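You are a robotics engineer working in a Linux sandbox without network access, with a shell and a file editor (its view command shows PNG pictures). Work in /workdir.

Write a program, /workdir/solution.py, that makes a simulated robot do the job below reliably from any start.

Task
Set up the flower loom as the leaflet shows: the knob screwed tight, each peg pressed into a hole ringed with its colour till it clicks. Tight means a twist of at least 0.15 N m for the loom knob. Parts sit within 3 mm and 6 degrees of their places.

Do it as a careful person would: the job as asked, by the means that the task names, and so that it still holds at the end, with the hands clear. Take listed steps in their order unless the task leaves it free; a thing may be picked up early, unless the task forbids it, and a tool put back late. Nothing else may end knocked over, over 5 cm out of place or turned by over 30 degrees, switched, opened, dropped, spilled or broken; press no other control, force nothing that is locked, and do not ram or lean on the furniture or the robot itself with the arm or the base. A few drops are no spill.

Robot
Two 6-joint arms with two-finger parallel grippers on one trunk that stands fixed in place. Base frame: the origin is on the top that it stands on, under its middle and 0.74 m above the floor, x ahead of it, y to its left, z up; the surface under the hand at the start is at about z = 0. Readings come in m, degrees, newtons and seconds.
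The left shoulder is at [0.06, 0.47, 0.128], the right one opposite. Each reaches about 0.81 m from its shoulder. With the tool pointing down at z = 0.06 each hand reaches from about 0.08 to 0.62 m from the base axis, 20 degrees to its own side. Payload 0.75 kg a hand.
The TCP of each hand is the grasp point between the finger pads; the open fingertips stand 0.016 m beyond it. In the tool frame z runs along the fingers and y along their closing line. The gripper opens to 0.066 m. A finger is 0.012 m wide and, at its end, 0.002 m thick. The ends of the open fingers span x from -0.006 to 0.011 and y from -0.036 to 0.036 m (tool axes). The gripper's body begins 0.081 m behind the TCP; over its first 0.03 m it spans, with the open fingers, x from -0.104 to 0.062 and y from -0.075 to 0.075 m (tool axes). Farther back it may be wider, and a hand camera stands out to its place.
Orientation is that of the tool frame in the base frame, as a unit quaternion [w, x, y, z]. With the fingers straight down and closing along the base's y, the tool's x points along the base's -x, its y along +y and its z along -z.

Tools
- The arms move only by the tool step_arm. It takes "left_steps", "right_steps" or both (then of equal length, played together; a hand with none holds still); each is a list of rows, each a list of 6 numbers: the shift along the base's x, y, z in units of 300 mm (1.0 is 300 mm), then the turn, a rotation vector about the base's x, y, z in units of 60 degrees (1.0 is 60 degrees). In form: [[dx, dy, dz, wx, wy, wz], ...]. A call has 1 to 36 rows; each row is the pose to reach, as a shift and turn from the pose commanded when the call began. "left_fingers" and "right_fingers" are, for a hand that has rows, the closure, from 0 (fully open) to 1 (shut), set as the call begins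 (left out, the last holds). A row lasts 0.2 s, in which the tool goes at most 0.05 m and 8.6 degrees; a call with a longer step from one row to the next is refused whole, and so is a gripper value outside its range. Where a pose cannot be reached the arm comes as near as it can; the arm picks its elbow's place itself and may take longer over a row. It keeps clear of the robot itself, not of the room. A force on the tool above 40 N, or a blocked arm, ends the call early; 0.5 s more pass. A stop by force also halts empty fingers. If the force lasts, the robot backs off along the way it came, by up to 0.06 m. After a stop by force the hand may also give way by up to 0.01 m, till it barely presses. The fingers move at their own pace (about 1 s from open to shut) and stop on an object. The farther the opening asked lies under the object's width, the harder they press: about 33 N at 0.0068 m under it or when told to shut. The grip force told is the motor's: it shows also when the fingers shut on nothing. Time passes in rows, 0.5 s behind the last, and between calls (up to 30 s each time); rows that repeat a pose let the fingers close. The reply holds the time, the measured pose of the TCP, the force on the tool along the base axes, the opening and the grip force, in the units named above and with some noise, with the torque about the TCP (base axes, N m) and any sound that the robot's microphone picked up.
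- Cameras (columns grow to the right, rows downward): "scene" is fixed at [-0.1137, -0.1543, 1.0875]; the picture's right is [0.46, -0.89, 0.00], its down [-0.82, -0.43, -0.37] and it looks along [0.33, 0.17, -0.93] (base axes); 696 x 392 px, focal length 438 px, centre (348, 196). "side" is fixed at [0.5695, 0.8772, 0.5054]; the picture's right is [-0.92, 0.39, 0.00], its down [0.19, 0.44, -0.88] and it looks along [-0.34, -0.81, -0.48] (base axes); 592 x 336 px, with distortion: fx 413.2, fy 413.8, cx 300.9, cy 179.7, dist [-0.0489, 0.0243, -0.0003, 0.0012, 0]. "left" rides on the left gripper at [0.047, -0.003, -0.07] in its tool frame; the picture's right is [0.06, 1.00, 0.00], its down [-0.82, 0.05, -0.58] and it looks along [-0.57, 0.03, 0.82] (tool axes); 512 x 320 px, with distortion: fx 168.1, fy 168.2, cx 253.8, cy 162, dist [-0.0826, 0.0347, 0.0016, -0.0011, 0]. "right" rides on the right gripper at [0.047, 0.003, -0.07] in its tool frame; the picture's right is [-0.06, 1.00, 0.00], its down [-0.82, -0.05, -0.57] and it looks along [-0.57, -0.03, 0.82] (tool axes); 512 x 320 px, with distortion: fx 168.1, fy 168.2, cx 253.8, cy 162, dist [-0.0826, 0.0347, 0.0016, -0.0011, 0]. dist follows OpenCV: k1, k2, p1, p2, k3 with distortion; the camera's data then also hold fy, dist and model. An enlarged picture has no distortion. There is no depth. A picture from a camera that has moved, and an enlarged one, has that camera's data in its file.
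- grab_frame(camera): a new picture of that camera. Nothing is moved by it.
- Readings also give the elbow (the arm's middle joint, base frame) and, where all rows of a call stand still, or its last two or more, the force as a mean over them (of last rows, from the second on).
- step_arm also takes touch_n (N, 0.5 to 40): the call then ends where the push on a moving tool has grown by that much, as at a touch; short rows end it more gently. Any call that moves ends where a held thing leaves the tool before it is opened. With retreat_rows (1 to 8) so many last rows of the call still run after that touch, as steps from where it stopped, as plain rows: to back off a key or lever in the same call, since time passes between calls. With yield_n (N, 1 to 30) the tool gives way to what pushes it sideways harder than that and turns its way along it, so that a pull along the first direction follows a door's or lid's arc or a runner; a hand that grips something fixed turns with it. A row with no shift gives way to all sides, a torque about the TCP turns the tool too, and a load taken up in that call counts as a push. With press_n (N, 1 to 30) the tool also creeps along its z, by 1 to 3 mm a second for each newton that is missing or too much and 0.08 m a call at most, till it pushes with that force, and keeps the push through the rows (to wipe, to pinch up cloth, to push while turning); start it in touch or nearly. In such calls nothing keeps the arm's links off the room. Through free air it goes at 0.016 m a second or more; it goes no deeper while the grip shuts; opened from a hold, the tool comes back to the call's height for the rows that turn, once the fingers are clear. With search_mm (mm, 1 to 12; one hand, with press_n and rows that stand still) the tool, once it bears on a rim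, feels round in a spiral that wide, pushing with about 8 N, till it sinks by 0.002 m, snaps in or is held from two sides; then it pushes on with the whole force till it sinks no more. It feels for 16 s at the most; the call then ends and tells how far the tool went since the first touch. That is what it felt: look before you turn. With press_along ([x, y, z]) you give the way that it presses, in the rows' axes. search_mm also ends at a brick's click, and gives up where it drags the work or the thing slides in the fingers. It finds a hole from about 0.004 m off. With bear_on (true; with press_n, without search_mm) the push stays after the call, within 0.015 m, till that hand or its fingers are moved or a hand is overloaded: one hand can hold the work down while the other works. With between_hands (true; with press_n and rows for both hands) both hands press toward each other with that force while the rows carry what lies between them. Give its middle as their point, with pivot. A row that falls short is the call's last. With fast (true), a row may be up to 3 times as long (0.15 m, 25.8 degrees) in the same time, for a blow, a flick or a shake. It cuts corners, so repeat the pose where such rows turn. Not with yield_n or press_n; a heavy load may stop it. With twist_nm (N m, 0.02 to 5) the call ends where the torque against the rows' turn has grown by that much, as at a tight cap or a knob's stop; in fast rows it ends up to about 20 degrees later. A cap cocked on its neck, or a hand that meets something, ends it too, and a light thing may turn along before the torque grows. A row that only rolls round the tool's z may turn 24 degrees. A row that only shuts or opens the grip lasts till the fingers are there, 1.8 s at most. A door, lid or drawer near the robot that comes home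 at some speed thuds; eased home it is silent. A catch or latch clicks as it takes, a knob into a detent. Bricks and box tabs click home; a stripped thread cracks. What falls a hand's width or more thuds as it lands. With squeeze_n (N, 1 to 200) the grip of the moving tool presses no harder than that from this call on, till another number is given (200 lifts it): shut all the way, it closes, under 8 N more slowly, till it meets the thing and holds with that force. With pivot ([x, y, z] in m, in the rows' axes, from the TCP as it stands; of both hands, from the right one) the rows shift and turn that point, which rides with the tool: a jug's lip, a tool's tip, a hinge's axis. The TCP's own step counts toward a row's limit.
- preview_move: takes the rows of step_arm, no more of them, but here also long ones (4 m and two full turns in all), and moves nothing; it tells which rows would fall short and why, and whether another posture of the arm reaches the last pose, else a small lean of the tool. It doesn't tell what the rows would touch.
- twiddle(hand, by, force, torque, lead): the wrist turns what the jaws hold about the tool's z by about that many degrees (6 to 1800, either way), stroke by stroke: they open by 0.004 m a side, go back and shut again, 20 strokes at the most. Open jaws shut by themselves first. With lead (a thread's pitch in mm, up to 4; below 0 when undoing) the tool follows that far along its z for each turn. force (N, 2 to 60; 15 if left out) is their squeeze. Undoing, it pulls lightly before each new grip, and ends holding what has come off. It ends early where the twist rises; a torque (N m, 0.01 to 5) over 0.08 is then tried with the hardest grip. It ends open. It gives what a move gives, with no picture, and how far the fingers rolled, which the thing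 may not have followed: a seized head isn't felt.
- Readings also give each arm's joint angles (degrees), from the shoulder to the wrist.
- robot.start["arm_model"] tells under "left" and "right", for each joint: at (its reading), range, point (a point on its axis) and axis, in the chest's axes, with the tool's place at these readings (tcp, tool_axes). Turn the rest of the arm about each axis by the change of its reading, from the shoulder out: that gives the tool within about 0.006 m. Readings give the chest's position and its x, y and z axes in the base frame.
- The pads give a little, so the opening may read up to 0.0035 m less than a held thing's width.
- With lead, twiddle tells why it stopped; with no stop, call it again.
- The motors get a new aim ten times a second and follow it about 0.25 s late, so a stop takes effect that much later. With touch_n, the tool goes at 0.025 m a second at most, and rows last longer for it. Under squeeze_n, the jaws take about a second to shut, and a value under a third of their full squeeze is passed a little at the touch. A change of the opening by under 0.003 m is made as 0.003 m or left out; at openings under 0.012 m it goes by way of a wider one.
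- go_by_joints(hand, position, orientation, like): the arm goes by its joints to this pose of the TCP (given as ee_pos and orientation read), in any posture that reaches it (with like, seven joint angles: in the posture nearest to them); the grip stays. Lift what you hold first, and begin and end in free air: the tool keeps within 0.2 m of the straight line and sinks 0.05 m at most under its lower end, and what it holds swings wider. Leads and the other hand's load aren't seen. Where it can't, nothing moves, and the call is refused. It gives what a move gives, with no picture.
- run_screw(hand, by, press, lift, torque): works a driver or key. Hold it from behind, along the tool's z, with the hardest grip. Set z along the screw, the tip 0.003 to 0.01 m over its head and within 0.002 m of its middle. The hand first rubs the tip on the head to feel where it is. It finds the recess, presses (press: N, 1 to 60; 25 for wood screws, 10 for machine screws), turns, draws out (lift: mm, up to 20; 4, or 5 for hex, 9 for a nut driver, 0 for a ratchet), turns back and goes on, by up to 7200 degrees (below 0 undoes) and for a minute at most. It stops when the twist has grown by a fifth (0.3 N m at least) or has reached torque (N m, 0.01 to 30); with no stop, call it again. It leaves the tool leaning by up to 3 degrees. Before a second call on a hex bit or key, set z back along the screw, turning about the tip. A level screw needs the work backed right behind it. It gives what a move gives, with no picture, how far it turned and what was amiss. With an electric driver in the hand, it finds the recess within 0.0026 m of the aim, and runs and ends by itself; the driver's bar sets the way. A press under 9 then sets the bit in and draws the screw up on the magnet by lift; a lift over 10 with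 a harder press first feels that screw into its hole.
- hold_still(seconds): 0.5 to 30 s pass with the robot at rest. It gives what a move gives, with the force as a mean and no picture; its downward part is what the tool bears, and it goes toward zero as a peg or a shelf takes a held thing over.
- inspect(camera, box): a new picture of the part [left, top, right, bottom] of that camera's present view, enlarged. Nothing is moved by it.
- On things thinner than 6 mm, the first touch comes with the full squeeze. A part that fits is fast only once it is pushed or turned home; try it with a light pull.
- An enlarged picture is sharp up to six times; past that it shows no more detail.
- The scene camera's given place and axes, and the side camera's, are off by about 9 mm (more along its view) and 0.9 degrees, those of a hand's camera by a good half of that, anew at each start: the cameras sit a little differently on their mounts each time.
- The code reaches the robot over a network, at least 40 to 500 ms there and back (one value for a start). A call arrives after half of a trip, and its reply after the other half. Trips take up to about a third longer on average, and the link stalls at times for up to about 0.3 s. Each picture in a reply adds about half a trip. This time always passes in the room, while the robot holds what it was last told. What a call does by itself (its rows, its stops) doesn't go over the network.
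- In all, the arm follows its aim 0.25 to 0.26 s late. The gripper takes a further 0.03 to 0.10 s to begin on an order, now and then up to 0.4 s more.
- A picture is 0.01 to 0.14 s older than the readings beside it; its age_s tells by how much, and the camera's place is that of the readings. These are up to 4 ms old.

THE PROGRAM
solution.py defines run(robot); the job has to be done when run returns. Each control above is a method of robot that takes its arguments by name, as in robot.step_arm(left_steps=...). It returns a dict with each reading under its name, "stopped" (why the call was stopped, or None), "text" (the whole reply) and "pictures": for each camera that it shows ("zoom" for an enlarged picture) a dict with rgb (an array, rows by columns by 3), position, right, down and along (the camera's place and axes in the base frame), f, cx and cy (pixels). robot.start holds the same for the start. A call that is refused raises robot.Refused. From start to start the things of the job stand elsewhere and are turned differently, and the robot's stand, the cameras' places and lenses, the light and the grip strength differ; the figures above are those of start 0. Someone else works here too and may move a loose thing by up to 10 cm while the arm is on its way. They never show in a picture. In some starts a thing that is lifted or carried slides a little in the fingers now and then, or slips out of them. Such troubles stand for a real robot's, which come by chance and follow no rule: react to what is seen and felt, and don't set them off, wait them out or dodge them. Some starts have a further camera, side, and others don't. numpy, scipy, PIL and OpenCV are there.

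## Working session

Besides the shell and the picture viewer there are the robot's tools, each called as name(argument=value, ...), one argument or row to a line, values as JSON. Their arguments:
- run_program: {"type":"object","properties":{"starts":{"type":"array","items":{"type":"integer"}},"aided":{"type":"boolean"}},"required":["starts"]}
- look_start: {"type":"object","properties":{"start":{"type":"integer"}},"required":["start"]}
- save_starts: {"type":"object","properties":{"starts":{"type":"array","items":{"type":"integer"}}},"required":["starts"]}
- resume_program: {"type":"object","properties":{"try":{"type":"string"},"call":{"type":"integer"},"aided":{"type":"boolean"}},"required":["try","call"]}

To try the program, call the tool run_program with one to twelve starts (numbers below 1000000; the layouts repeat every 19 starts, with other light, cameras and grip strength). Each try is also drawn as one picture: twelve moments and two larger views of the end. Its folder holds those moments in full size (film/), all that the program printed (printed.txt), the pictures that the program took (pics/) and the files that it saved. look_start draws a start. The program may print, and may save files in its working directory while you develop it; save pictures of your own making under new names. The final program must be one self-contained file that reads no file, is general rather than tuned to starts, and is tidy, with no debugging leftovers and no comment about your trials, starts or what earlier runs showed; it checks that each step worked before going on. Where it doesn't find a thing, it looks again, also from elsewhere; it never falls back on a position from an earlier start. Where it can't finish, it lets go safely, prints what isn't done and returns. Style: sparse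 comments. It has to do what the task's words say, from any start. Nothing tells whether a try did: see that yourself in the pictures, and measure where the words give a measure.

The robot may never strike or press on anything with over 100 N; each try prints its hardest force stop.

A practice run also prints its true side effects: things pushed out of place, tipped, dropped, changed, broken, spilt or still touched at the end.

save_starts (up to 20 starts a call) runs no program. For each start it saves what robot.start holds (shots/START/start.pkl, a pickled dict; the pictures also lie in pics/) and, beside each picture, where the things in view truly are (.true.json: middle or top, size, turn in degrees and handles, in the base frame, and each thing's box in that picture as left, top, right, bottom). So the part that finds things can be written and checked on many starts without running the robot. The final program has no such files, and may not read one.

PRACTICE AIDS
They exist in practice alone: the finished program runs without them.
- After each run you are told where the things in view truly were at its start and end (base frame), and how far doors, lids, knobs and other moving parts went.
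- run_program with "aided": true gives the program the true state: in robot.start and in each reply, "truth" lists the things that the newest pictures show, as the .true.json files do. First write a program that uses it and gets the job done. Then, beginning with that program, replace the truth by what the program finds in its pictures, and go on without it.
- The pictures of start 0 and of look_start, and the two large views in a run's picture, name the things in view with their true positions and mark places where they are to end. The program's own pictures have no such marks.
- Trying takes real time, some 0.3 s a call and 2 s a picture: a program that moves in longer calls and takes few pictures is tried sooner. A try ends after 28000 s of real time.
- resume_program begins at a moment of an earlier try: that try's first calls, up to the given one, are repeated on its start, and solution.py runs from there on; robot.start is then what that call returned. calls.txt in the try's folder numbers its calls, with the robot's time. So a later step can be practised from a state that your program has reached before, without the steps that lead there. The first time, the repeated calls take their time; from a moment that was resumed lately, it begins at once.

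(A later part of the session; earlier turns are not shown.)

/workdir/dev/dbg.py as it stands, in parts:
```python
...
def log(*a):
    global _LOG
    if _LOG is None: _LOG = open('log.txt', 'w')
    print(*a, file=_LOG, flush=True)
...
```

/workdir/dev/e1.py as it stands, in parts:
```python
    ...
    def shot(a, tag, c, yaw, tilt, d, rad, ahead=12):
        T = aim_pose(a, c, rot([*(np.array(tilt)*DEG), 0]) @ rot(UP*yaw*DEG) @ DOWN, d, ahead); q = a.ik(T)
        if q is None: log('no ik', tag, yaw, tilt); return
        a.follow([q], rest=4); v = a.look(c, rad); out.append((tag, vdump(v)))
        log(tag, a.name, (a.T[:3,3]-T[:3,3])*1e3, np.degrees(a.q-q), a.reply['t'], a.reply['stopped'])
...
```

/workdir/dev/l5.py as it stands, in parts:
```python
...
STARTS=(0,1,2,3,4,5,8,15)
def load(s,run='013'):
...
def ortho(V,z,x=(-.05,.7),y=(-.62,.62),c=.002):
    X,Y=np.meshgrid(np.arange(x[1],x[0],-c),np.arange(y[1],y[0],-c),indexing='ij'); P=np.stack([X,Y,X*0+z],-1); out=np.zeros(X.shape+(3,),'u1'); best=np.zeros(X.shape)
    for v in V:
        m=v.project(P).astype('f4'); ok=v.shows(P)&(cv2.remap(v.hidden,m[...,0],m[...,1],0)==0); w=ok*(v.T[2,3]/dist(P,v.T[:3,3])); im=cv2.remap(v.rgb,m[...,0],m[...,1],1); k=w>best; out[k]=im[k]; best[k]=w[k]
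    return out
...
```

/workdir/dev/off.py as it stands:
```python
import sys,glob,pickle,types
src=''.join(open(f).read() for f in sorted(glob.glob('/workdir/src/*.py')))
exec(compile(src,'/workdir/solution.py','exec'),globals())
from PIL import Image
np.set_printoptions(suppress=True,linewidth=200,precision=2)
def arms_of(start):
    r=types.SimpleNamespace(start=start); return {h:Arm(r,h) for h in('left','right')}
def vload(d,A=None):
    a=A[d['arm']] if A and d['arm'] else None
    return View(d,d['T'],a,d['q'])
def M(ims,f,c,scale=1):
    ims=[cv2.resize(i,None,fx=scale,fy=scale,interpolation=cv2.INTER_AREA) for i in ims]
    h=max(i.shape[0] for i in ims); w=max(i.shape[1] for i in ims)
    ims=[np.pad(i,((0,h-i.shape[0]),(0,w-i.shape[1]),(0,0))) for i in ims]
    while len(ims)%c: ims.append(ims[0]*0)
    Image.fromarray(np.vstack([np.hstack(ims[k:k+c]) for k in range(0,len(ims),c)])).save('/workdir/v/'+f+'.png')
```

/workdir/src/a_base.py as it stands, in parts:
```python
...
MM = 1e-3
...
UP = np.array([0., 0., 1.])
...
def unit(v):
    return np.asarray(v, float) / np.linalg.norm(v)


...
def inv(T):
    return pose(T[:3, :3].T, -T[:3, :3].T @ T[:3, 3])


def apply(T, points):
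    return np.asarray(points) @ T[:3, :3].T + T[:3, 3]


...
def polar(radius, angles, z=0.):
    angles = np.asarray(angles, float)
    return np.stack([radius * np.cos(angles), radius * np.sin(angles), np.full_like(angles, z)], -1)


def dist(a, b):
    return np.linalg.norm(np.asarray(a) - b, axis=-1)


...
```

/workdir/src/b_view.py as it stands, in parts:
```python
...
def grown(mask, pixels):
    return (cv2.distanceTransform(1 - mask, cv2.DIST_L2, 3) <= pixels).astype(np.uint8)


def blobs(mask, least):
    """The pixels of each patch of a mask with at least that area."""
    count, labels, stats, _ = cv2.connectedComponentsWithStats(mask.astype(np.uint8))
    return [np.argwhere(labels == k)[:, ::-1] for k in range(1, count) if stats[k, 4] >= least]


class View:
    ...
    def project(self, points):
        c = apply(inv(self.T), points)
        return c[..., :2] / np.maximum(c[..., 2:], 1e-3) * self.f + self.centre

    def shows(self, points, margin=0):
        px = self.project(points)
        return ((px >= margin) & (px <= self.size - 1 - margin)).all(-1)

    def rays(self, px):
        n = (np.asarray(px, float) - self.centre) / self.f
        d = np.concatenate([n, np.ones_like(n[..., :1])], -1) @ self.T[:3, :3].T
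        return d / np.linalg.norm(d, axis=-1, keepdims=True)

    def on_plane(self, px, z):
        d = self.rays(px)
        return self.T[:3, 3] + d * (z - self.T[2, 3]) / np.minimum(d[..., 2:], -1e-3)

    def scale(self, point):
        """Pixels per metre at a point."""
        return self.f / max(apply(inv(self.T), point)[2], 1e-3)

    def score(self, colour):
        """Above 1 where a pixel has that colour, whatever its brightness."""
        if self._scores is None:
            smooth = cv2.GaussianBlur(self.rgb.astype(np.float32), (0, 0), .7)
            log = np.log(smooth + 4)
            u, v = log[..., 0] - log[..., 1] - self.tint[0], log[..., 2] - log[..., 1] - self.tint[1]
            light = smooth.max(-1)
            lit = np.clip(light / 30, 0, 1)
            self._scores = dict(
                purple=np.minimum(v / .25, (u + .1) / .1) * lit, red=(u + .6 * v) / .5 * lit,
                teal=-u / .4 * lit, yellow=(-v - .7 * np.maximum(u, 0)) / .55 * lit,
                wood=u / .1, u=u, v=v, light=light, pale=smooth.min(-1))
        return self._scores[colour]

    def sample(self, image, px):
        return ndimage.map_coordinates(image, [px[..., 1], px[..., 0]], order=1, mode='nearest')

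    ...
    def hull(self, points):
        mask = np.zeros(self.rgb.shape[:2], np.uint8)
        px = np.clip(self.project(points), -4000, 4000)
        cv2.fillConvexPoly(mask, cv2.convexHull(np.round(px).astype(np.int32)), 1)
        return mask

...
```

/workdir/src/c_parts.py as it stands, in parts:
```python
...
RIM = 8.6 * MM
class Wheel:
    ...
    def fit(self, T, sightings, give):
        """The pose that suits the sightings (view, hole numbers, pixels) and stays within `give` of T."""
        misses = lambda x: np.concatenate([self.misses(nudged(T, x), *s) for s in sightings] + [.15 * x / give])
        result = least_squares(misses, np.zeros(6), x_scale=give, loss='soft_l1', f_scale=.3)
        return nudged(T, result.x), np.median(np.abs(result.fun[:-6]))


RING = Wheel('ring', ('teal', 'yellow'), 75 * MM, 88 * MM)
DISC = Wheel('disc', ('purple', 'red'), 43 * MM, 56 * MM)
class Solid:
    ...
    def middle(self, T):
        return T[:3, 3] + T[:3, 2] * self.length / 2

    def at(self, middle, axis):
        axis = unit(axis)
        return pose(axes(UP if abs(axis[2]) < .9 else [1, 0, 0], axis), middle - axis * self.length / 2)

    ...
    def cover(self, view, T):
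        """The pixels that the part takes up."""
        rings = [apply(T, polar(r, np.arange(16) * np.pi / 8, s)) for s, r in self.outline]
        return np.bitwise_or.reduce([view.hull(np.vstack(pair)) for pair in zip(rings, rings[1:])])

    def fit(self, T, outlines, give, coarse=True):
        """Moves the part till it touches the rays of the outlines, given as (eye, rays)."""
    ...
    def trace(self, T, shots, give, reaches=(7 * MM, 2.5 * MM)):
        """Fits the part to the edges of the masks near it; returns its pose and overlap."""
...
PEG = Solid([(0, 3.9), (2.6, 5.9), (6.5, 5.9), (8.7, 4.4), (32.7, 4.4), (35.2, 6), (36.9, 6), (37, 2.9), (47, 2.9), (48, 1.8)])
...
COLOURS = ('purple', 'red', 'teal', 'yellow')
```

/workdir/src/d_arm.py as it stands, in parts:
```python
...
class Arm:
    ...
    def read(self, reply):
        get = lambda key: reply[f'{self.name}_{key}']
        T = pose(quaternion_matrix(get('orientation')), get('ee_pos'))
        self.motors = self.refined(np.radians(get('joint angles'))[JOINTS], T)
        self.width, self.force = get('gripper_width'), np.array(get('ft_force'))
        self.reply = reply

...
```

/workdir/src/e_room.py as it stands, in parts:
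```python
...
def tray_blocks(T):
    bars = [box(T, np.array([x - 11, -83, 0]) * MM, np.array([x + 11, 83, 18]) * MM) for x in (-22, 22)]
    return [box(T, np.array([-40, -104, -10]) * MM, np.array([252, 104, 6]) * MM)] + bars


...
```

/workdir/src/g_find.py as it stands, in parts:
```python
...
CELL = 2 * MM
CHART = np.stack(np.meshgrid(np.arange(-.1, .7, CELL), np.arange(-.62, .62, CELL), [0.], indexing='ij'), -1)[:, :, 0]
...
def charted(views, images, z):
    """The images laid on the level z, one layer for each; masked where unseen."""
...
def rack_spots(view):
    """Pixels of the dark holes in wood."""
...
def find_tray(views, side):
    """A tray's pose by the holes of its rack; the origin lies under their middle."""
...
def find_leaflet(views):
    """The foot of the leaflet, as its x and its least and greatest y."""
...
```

View /workdir/v/a.png

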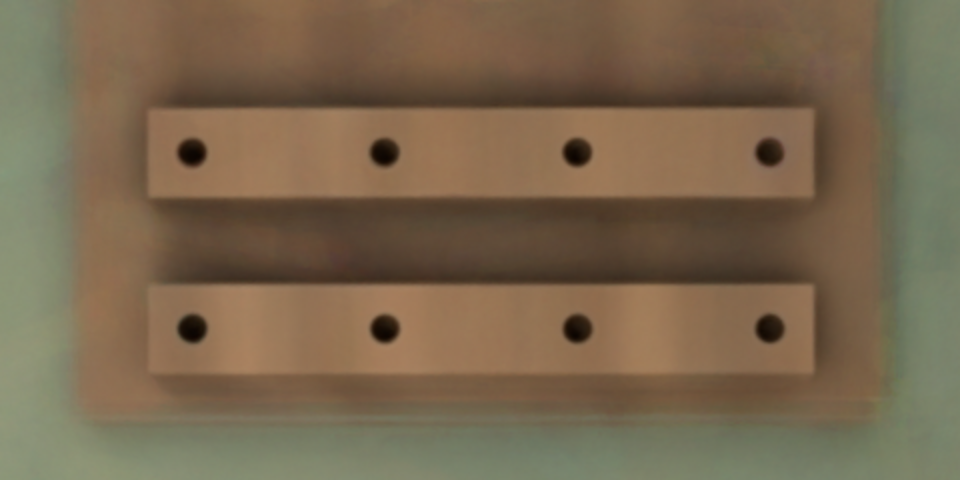

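```bash
cd /workdir; python3 - <<'E'
s=open('src/e_room.py').read()
s=s.replace("np.array([-40, -104, -10]) * MM, np.array([252, 104, 6]) * MM","np.array([-41, -105, -10]) * MM, np.array([249, 105, 6]) * MM")
open('src/e_room.py','w').write(s)
E
cat >> src/g_find.py <<'E'


def leaflet_cover(view, leaflet):
    x, low, high = leaflet
    return view.hull([(x + up * .7, y, up) for up in (0, .15, .3) for y in (low, high)
                      if apply(inv(view.T), (x + up * .7, y, up))[2] > 0] or [(0, 0, -1)])


def peg_guesses(view, px, z):
    """Poses, lying and standing, for a patch that may be one peg or two."""
    guesses = []
    points = view.on_plane(px, z)
    along = np.linalg.eigh(np.cov(points.T))[1][:, 2]
    parts = [points]
    if len(px) / view.scale(points.mean(0)) ** 2 > 520 * MM ** 2:
        for way in (along, np.cross(UP, along)):
            ahead = (points - points.mean(0)) @ way > 0
            parts += [points[ahead], points[~ahead]]
    for part in parts:
        along = np.linalg.eigh(np.cov(part.T))[1][:, 2]
        guesses += [PEG.at(part.mean(0), along * way) for way in (1, -1)]
    return guesses + [PEG.at(view.on_plane(px.mean(0), z + 22 * MM), UP * way) for way in (1, -1)]


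def find_pegs(shots, most=8, z=10 * MM):
    """The poses of the pegs on masks of one colour, given as (view, mask)."""
    shots = [(view, mask & ~view.hidden) for view, mask in shots]
    left, found = [mask.copy() for _, mask in shots], []
    for _ in range(3 * most):
        patches = []
        for k, (view, _) in enumerate(shots):
            for px in blobs(left[k], 25):
                area = len(px) / (view.scale(view.on_plane(px.mean(0), z)) * MM) ** 2
                cut = px.min() < 2 or (px > view.size - 3).any() or view.sample(grown(view.hidden, 3), px).any()
                patches += [(min(area, 900 - area) - 300 * cut, k, px)] * int(area > 90)
        if not patches or len(found) == most:
            break
        _, k, px = max(patches, key=lambda patch: patch[0])
        guesses = peg_guesses(shots[k][0], px, z)
        near = [(view, mask) for (view, _), mask in zip(shots, left) if view.shows(PEG.middle(guesses[0]))]
        T, overlap = max((PEG.trace(T, near, (.02, .02, 4 * MM, 1, .1)) for T in guesses), key=lambda fit: fit[1])
        if overlap > .62 and -2 * MM < PEG.middle(T)[2] < z + .06:
            found.append((T, overlap))
            for (view, _), mask in zip(shots, left):
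                mask &= ~grown(PEG.cover(view, T), 1.5 * MM * view.scale(PEG.middle(T)))
        else:
            left[k][px[:, 1], px[:, 0]] = 0
    return found


def knob_mask(view, middle):
    """The pale patch near that place."""
    pale, px, size = view.score('pale'), view.project(middle), view.scale(middle)
    away = dist(np.moveaxis(np.indices(pale.shape)[::-1], 0, -1), px) / size
    top, ground = np.percentile(pale[away < 12 * MM], 80), np.percentile(pale[(away > 20 * MM) & (away < 30 * MM)], 75)
    return ((pale > ground + .3 * (top - ground)) & (view.score('v') > -.35)).astype(np.uint8)


def find_knob(views, skip):
    """The middle of the one pale, round patch; `skip` gives for each view the pixels to leave out."""
    cells = dist(np.moveaxis(np.indices((31, 31)), 0, -1), 15) * CELL
    kernel = lambda mask: (mask / mask.sum()).astype(np.float32)
    layers = charted(views, [np.where(mask, np.nan, np.log(view.score('pale') + 5)) for view, mask in zip(views, skip)], 20 * MM)
    contrasts = []
    for layer in layers:
        seen = cv2.filter2D(1 - layer.mask.astype(np.float32), -1, kernel(cells < 9 * MM))
        mean = lambda mask: cv2.filter2D(layer.filled(0), -1, kernel(mask)) / (cv2.filter2D(1 - layer.mask.astype(np.float32), -1, kernel(mask)) + 1e-6)
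        band = (cells > 22 * MM) & (cells < 30 * MM)
        around = np.max([mean(np.rot90(band & (np.indices(band.shape).min(0) >= 15), k)) for k in range(4)], 0)
        contrasts.append(np.ma.masked_where(seen < .99, mean(cells < 9 * MM) - around))
    contrasts = np.ma.array(contrasts)
    contrast = contrasts.sum(0).filled(0) / (contrasts.count(0) + .7)
    return CHART.reshape(-1, 3)[contrast.argmax()] + UP * 15 * MM, contrast
E
cd dev; cat > t9.py <<'E'
from l5 import *
import time
def draw(im,P,c=(255,0,0),closed=True):
    P=np.asarray(P); px=np.c_[(.62-P[:,1])/.002,(.7-P[:,0])/.002]; cv2.polylines(im,[np.round(px*16).astype('i4')],closed,c,1,cv2.LINE_AA,4)
ims=[]
for s in STARTS:
    D=load(s); t={k['name'][5:]:k for k in D['truth']}; V=D['V']; t0=time.time(); L=find_leaflet(V)
    W={RING:D['wheels']['ring'],DISC:D['wheels']['disc']}
    skip=[leaflet_cover(v,L) for v in V]
    wh=[np.bitwise_or.reduce([v.hull(apply(T,np.vstack([polar(w.radius+.002,np.arange(24)*.262,z) for z in(0,-.014)]))) for w,T in W.items()]) for v in V]
    p,c=find_knob(V,[a|b for a,b in zip(skip,wh)]); cm=c.max(); c[dist(CHART[...,:2],p[:2])<.03]=0; t1=time.time()
    out=[]
    for col in COLOURS:
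        shots=[]
        for v,k in zip(V,skip):
            m=v.mask(col)&~k
            for w,T in W.items():
                for h in w.holes: m&=~v.hull(apply(T,h+polar(RIM+3*MM,np.arange(12)*.524)))
            shots.append((v,m))
        out.append(find_pegs(shots))
    print(s,'knob',(p-t['knob']['centre'])*1e3,'%.2f %.2f'%(cm,c.max()),CHART.reshape(-1,3)[c.argmax()][:2],[[int(o*100) for T,o in f] for f in out],np.diff([t0,t1,time.time()]))
    P=[T for f in out for T,o in f]; E=[]
    for k in D['truth']:
        if 'peg' in k['name']:
            T=min(P,key=lambda T:dist(PEG.middle(T),k['centre'])); E.append([*(PEG.middle(T)-k['centre'])*1e3,np.degrees(np.arccos(-T[2,2]))-k['tilt']])
    E=np.array(E); print('    z',E[:,2].round(0),'tilt',E[:,3].round(0),'xy',dist(E[:,:2],0).max())
    im=ortho(V,.008)
    for T in P: draw(im,apply(T,np.array([[0,0,0],[0,0,.048]])),(255,255,255)); draw(im,T[:3,3]+polar(.004,np.arange(6)),(255,255,255))
    ims.append(im)
M(ims,'a',3)
E
time python3 t9.py
```

```text
0 knob [-12.  -4.  -1.] 0.90 0.43 [ 0.27 -0.25] [[77, 84, 78, 86], [88, 65, 80, 76, 70, 91], [62, 70, 87, 62], [65, 93, 77, 94]] [ 3.37 19.4 ]
    z [ 0. -2.  8. -1. -0. -2. -4.  5. -0. -1. -1. -6.] tilt [-0.  2. -2. -1.  0. -2. -3. -0. -0. -1. -1. -1.] xy 10.864557489978104
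1 knob [-12.   7.   2.] 0.61 0.39 [ 0.27 -0.24] [[81, 73, 70], [77, 66, 87, 80, 65, 72, 62], [75, 83, 64], [76, 89, 65, 92]] [ 3.25 24.18]
    z [ 0. -2.  1. -2. -4.  0. -1. -0.  1.  0. -2. -2.] tilt [-1.  1. -2. -2.  0.  1. -4. -0. -2.  2.  0.  3.] xy 115.73921133074192
2 knob [-5. -4. -1.] 0.83 0.32 [0.05 0.45] [[82, 79, 87, 81], [75, 62, 76, 77, 72, 80, 68, 72], [85, 81, 76, 65], [66, 70, 77, 87]] [ 3.06 23.96]
    z [ 0.  4.  1.  0.  2.  1.  2. -0. 19.  3.  6. -0.] tilt [ 1. -1. -1.  4.  0. -2.  3.  1. 61.  1. -5.  2.] xy 4.760431822788187
3 knob [2. 3. 1.] 0.59 0.32 [ 0.24 -0.29] [[86, 72, 80], [73, 83, 90, 82, 74, 70], [72], [81, 77, 81, 84]] [ 3.22 23.67]
    z [-6.  0.  0. -3. -2. -3. -3. -2.  0. -3. -0. -6.] tilt [ 0. -5.  5. -2. -2.  3.  1.  3.  5. -1.  1.  0.] xy 145.14588180369438
4 knob [3. 6. 1.] 0.54 0.31 [ 0.24 -0.39] [[81, 77, 75, 95], [64, 68, 85, 66, 69, 92, 90], [84, 63, 64], [83, 80, 75, 84]] [ 3.41 28.78]
    z [-2. -0. -5.  1. -3. -1. -3. -3. -6.  1. -3. -1.] tilt [-3. -0. -7.  0. -3. -0. -9.  2.  0.  3.  0.  5.] xy 42.55380052559647
5 knob [-4.  3.  1.] 0.48 0.35 [ 0.28 -0.24] [[81, 72, 62], [70, 82, 68, 72, 82], [79, 64, 75, 78], [89, 78, 81, 77]] [ 3.09 30.  ]
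    z [ 5. -0. -4.  2.  5.  0. -4.  1.  0. -0. -0.  4.] tilt [-1.  2.  0.  5. -4.  1.  0. -5. -3. -0.  1.  4.] xy 4.411469416711256
8 knob [-9.  4. -1.] 0.49 0.35 [ 0.28 -0.35] [[80, 77, 67, 85], [77, 72, 70, 82, 75, 62, 65, 76], [88, 72, 74], [84, 72, 78]] [ 3.1  26.62]
    z [ 1. -1. -2. -3. -2.  8. -3.  1. -2.  2.  5. -2.] tilt [ 5.  3.  2. -0.  2.  8.  1.  1.  1.  8.  4. -2.] xy 116.77005301683285
15 knob [ 0.  3. -1.] 0.70 0.42 [ 0.28 -0.24] [[91, 77, 89, 67], [84, 86, 89, 76, 81, 68], [73, 77, 87, 70], [73, 91, 77, 82]] [ 4.08 25.95]
    z [-2. -1.  2.  0. -2. -0.  3. -2. -0.  0. -2. -2.] tilt [ 1. -0. -2. -2.  4.  2.  6.  1. -0. -2.  1.  1.] xy 62.77218342351323
real	3m58.818s
user	3m59.540s
sys	0m4.070s
```

```bash
cd /workdir/dev; cat > t10.py <<'E'
from l5 import *
for s in (0,4):
    D=load(s); V=D['V']
    for side in(1,-1):
        T=find_tray([v for v in V if v.arm.side==side],side); H=apply(T,RACK)
        for i,v in enumerate(V):
            P=v.on_plane(rack_spots(v),.018)
            if not len(P): continue
            d=P[:,None]-H; k=dist(d,0).argmin(1); d=d[np.arange(len(P)),k]; d=d[dist(d,0)<.012]
            if len(d)>1: print(s,side,i,v.arm.name[0],len(d),d.mean(0)[:2]*1e3,d.std(0)[:2]*1e3)
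D=load(2); V=D['V']
ims=[]
for v in (V[2],V[5],V[20]):
    ims+=[v.rgb,np.dstack([np.clip(v.score('red')*100,0,255).astype('u1')]*3)]
M(ims,'a',2)
E
python3 t10.py
```

```text
0 1 1 l 2 [-0.48 -0.64] [0.42 0.73]
0 1 2 l 4 [-0.33 -0.2 ] [0.16 0.07]
0 1 3 l 3 [-0.22 -0.09] [0.1  0.08]
0 1 4 l 2 [ 0.09 -0.14] [0.   0.09]
0 1 5 l 8 [0.31 0.11] [0.18 0.17]
0 1 7 l 2 [0.14 0.89] [0.24 0.04]
0 -1 10 r 2 [0.62 0.67] [0.02 0.14]
0 -1 12 r 3 [-0.27 -0.16] [0.08 0.38]
0 -1 13 r 8 [-0.09  0.31] [0.11 0.14]
0 -1 14 r 7 [ 0.04 -0.33] [0.08 0.07]
0 -1 15 r 6 [ 0.   -0.16] [0.08 0.17]
4 1 1 l 5 [ 0.43 -1.62] [0.61 1.56]
4 1 2 l 8 [-0.6   0.07] [0.44 1.6 ]
4 1 3 l 4 [-0.62 -0.46] [0.64 2.13]
4 1 4 l 4 [0.36 1.14] [0.13 0.16]
4 1 5 l 8 [0.37 0.71] [0.52 1.45]
4 -1 10 r 6 [0.96 1.12] [0.33 0.3 ]
4 -1 12 r 6 [-0.68  0.05] [0.1  0.18]
4 -1 13 r 6 [-0.69  0.3 ] [0.09 0.13]
4 -1 14 r 6 [ 0.31 -1.19] [0.05 0.29]
4 -1 15 r 2 [ 0.27 -0.85] [0.06 0.02]
```

View /workdir/v/a.png

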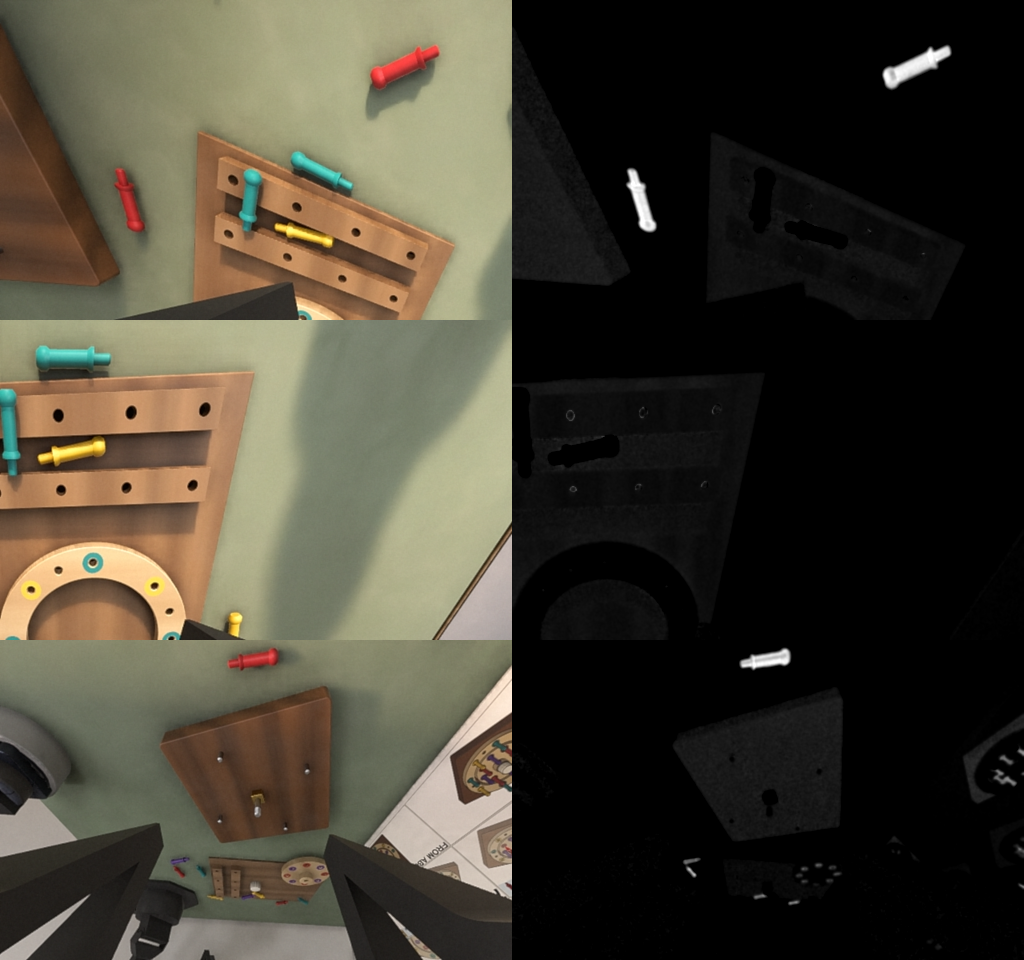

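```bash
cd /workdir; python3 - <<'E'
s=open('src/b_view.py').read()
s=s.replace("red=(u + .6 * v) / .5 * lit,","red=np.minimum((u + .6 * v) / .5, (u - v) / .3) * lit,")
open('src/b_view.py','w').write(s)
s=open('src/g_find.py').read()
s=s.replace('''                area = len(px) / (view.scale(view.on_plane(px.mean(0), z)) * MM) ** 2
''','''                place = view.on_plane(px.mean(0), z)
                area = len(px) / (view.scale(place) * MM) ** 2
''').replace("[(min(area, 900 - area) - 300 * cut, k, px)] * int(area > 90)","[(min(area, 900 - area) - 300 * cut + 300 * view.steepness(place), k, px)] * int(area > 90 and view.steepness(place) > .6)")
s=s.replace('''        near = [(view, mask) for (view, _), mask in zip(shots, left) if view.shows(PEG.middle(guesses[0]))]
''','''        middle = PEG.middle(guesses[0])
        others = [(view, mask) for (view, _), mask in zip(shots, left) if view.arm is shots[k][0].arm and view.clear(middle)
                  and view.steepness(middle) > .6 and dist(view.T[:3, 3], shots[k][0].T[:3, 3]) > .02]
        near = [(shots[k][0], left[k])] + sorted(others, key=lambda shot: -shot[0].steepness(middle))[:2]
''')
s=s.replace("1.5 * MM * view.scale(PEG.middle(T)))","(1.5 if any(view is v for v, _ in near) else 4) * MM * view.scale(PEG.middle(T)))")
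s=s.replace('''            found.append((T, overlap))
''','''            found += [(T, overlap)] * all(dist(PEG.middle(T), PEG.middle(P)) > 9 * MM for P, _ in found)
''')
open('src/g_find.py','w').write(s)
s=open('src/b_view.py').read()
s=s.replace('''    def rays(self''','''    def clear(self, point, margin=8):
        return self.shows(point, margin) and not self.sample(self.hidden, self.project([point]))[0]

    def steepness(self, point):
        return unit(self.T[:3, 3] - point)[2]

    def rays(self''')
open('src/b_view.py','w').write(s)
E
cd dev; sed -i "s/V=D\['V'\]; t0/V=D['V'][:20]; t0/" t9.py; time python3 t9.py
```

```text
0 knob [-10.  -2.  -1.] 0.95 0.41 [ 0.27 -0.25] [[90, 87, 93, 76], [87, 85, 92, 85], [90, 82, 89, 87], [92, 94, 96, 95]] [ 3.53 18.96]
    z [-2. -2. -3. -4. -0. -2. -4. -1. -2. -5. -1. -6.] tilt [-3.  2.  2.  2.  0. -1. -5. -4.  2.  4. -1.  1.] xy 10.986031177324678
1 knob [-12.   7.   2.] 0.62 0.40 [ 0.27 -0.24] [[91, 90, 92], [83, 87, 84, 91], [88, 82, 89, 71], [89, 95, 94, 97]] [ 2.86 16.27]
    z [ 0. -2. -4. -3. -2. -0. -0. -0. -4.  2.  5. -1.] tilt [ -1.   4.  -1.  -2.   1.   2.  -3.  -0.  -1.   1. 180.  -6.] xy 115.2568965708511
2 knob [-5.  0. -1.] 0.84 0.34 [ 0.28 -0.39] [[90, 91, 96, 88], [85, 86, 84, 87], [89, 88, 86, 86], [86, 94, 92, 96]] [ 2.78 14.79]
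    z [ 1.  3.  1.  1.  2.  1. -3. -0. -1.  5.  4. -1.] tilt [ 0.  2.  0.  4. -1. -2.  1.  1. -4. -1.  2.  0.] xy 4.969485734296306
3 knob [0. 3. 1.] 0.47 0.32 [ 0.24 -0.29] [[92, 89, 87], [86, 89, 90, 87], [72, 88, 85], [93, 91, 90, 95]] [ 3.05 13.04]
    z [ 3.  0. -8. -3. -2. -3. -3. -2. -8. -5. -0. -7.] tilt [-3. -6. -1. -1.  3.  2.  1.  3. -1. -2.  1. -1.] xy 55.74577857133365
4 knob [3. 6. 1.] 0.56 0.36 [0.61 0.62] [[92, 89, 92, 93], [89, 84, 72, 90], [88, 83, 83, 84], [94, 94, 89, 95]] [ 2.94 13.84]
    z [-2.  0. -3.  3. -3. -2.  4. -7. -6.  2. -3. -1.] tilt [ -2.  -0. -11.  -9.  -2.  -0.   1.  -1.   0.   3.   1.   5.] xy 6.2194915754619435
5 knob [-2.  3.  1.] 0.50 0.34 [ 0.28 -0.24] [[88, 90, 90], [85, 88, 88, 81], [83, 90, 86, 88], [94, 92, 95, 95]] [ 2.8  18.31]
    z [ 1. -1. -4.  4. -1.  0. -3. -1.  0. -2. -0.  4.] tilt [-4.  1.  0.  1.  4.  1. -2.  1. -2.  0.  1.  5.] xy 4.2376921741736275
8 knob [-7.  8. -1.] 0.65 0.33 [ 0.29 -0.44] [[90, 92, 90, 93], [86, 87, 95, 95], [88, 84, 90, 88], [91, 94, 95, 92]] [ 3.23 16.35]
    z [ 1. -1. -7. -3. -3. -5. -3. -1. -2. -1. -3. -2.] tilt [ 6.  1.  2. -0.  1.  2.  1.  1.  1. 11.  2. -2.] xy 7.340656239444417
15 knob [-2.  3. -1.] 0.77 0.43 [ 0.28 -0.24] [[93, 92, 88], [85, 87, 92, 80], [80, 87, 89, 92], [88, 93, 93, 94]] [ 3.6  22.12]
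    z [-7. -0. -3. -0. -0. -1. -1. -2.  0.  3.  7. -8.] tilt [ -1.   0.   4.  -2.   1.   0.   7.   1.   2.  -1. 179.   2.] xy 52.90477726886961
real	2m48.399s
user	2m48.822s
sys	0m2.303s
```

View /workdir/v/a.png

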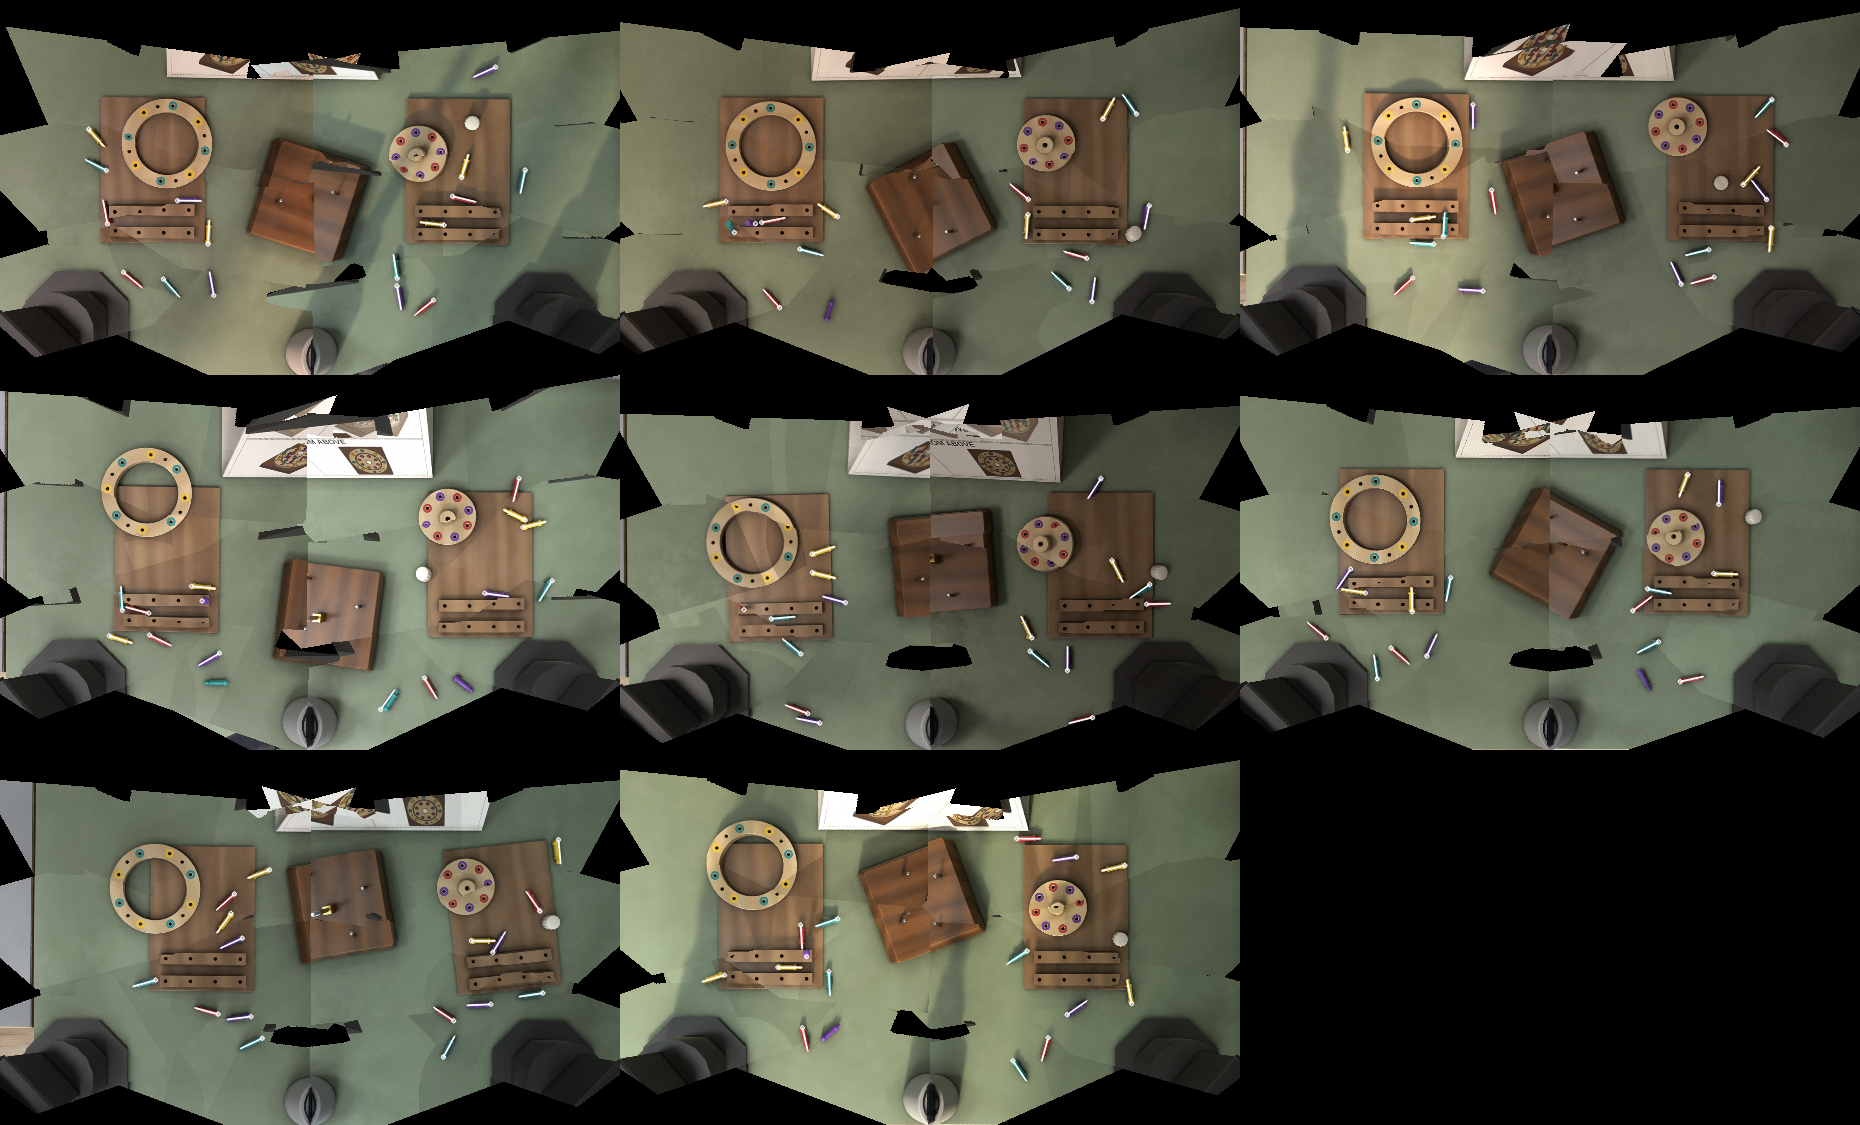

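```bash
cd /workdir/dev; cat > t11.py <<'E'
from l5 import *
for s in range(19):
    seen={}
    for c in('scene','side','left','right'):
        try: t=json.load(open(f'/workdir/shots/{s}/pics/000_{c}.true.json'))['things']
        except: continue
        for k in t:
            if 'peg' in k['name'] and (abs(k['tilt']-90)>25 or k['centre'][2]>.02): seen[tuple(k['centre'])]=k['tilt']
    if seen: print(s,seen)
ims=[]
for s,p in ((1,(.255,.37,.03)),(15,(.29,.25,.03)),(4,(.235,.372,.03)),(3,(.25,.215,.03))):
    D=load(s); p=np.array(p); V=sorted([v for v in D['V'] if v.clear(p,30)],key=lambda v:-v.scale(p))[:4]; row=[]
    for v in V:
        c=v.project(p); r=.05*v.scale(p); k=120/r
        row.append(cv2.warpAffine(v.rgb,np.array([[k,0,120-k*c[0]],[0,k,120-k*c[1]]]),(240,240),flags=cv2.INTER_CUBIC))
    ims+=row+[row[0]*0]*(4-len(row))
M(ims,'a',4)
E
python3 t11.py
```

```text
1 {(0.24, 0.392, 0.032): 0, (0.258, 0.35, 0.03): 0}
2 {(0.249, 0.213, 0.024): 86}
3 {(0.242, 0.215, 0.032): 0}
5 {(0.249, 0.279, 0.024): 86}
7 {(0.266, 0.384, 0.03): 0}
11 {(0.284, 0.296, 0.032): 0}
15 {(0.284, 0.248, 0.032): 0}
18 {(0.296, 0.151, 0.032): 0}
```

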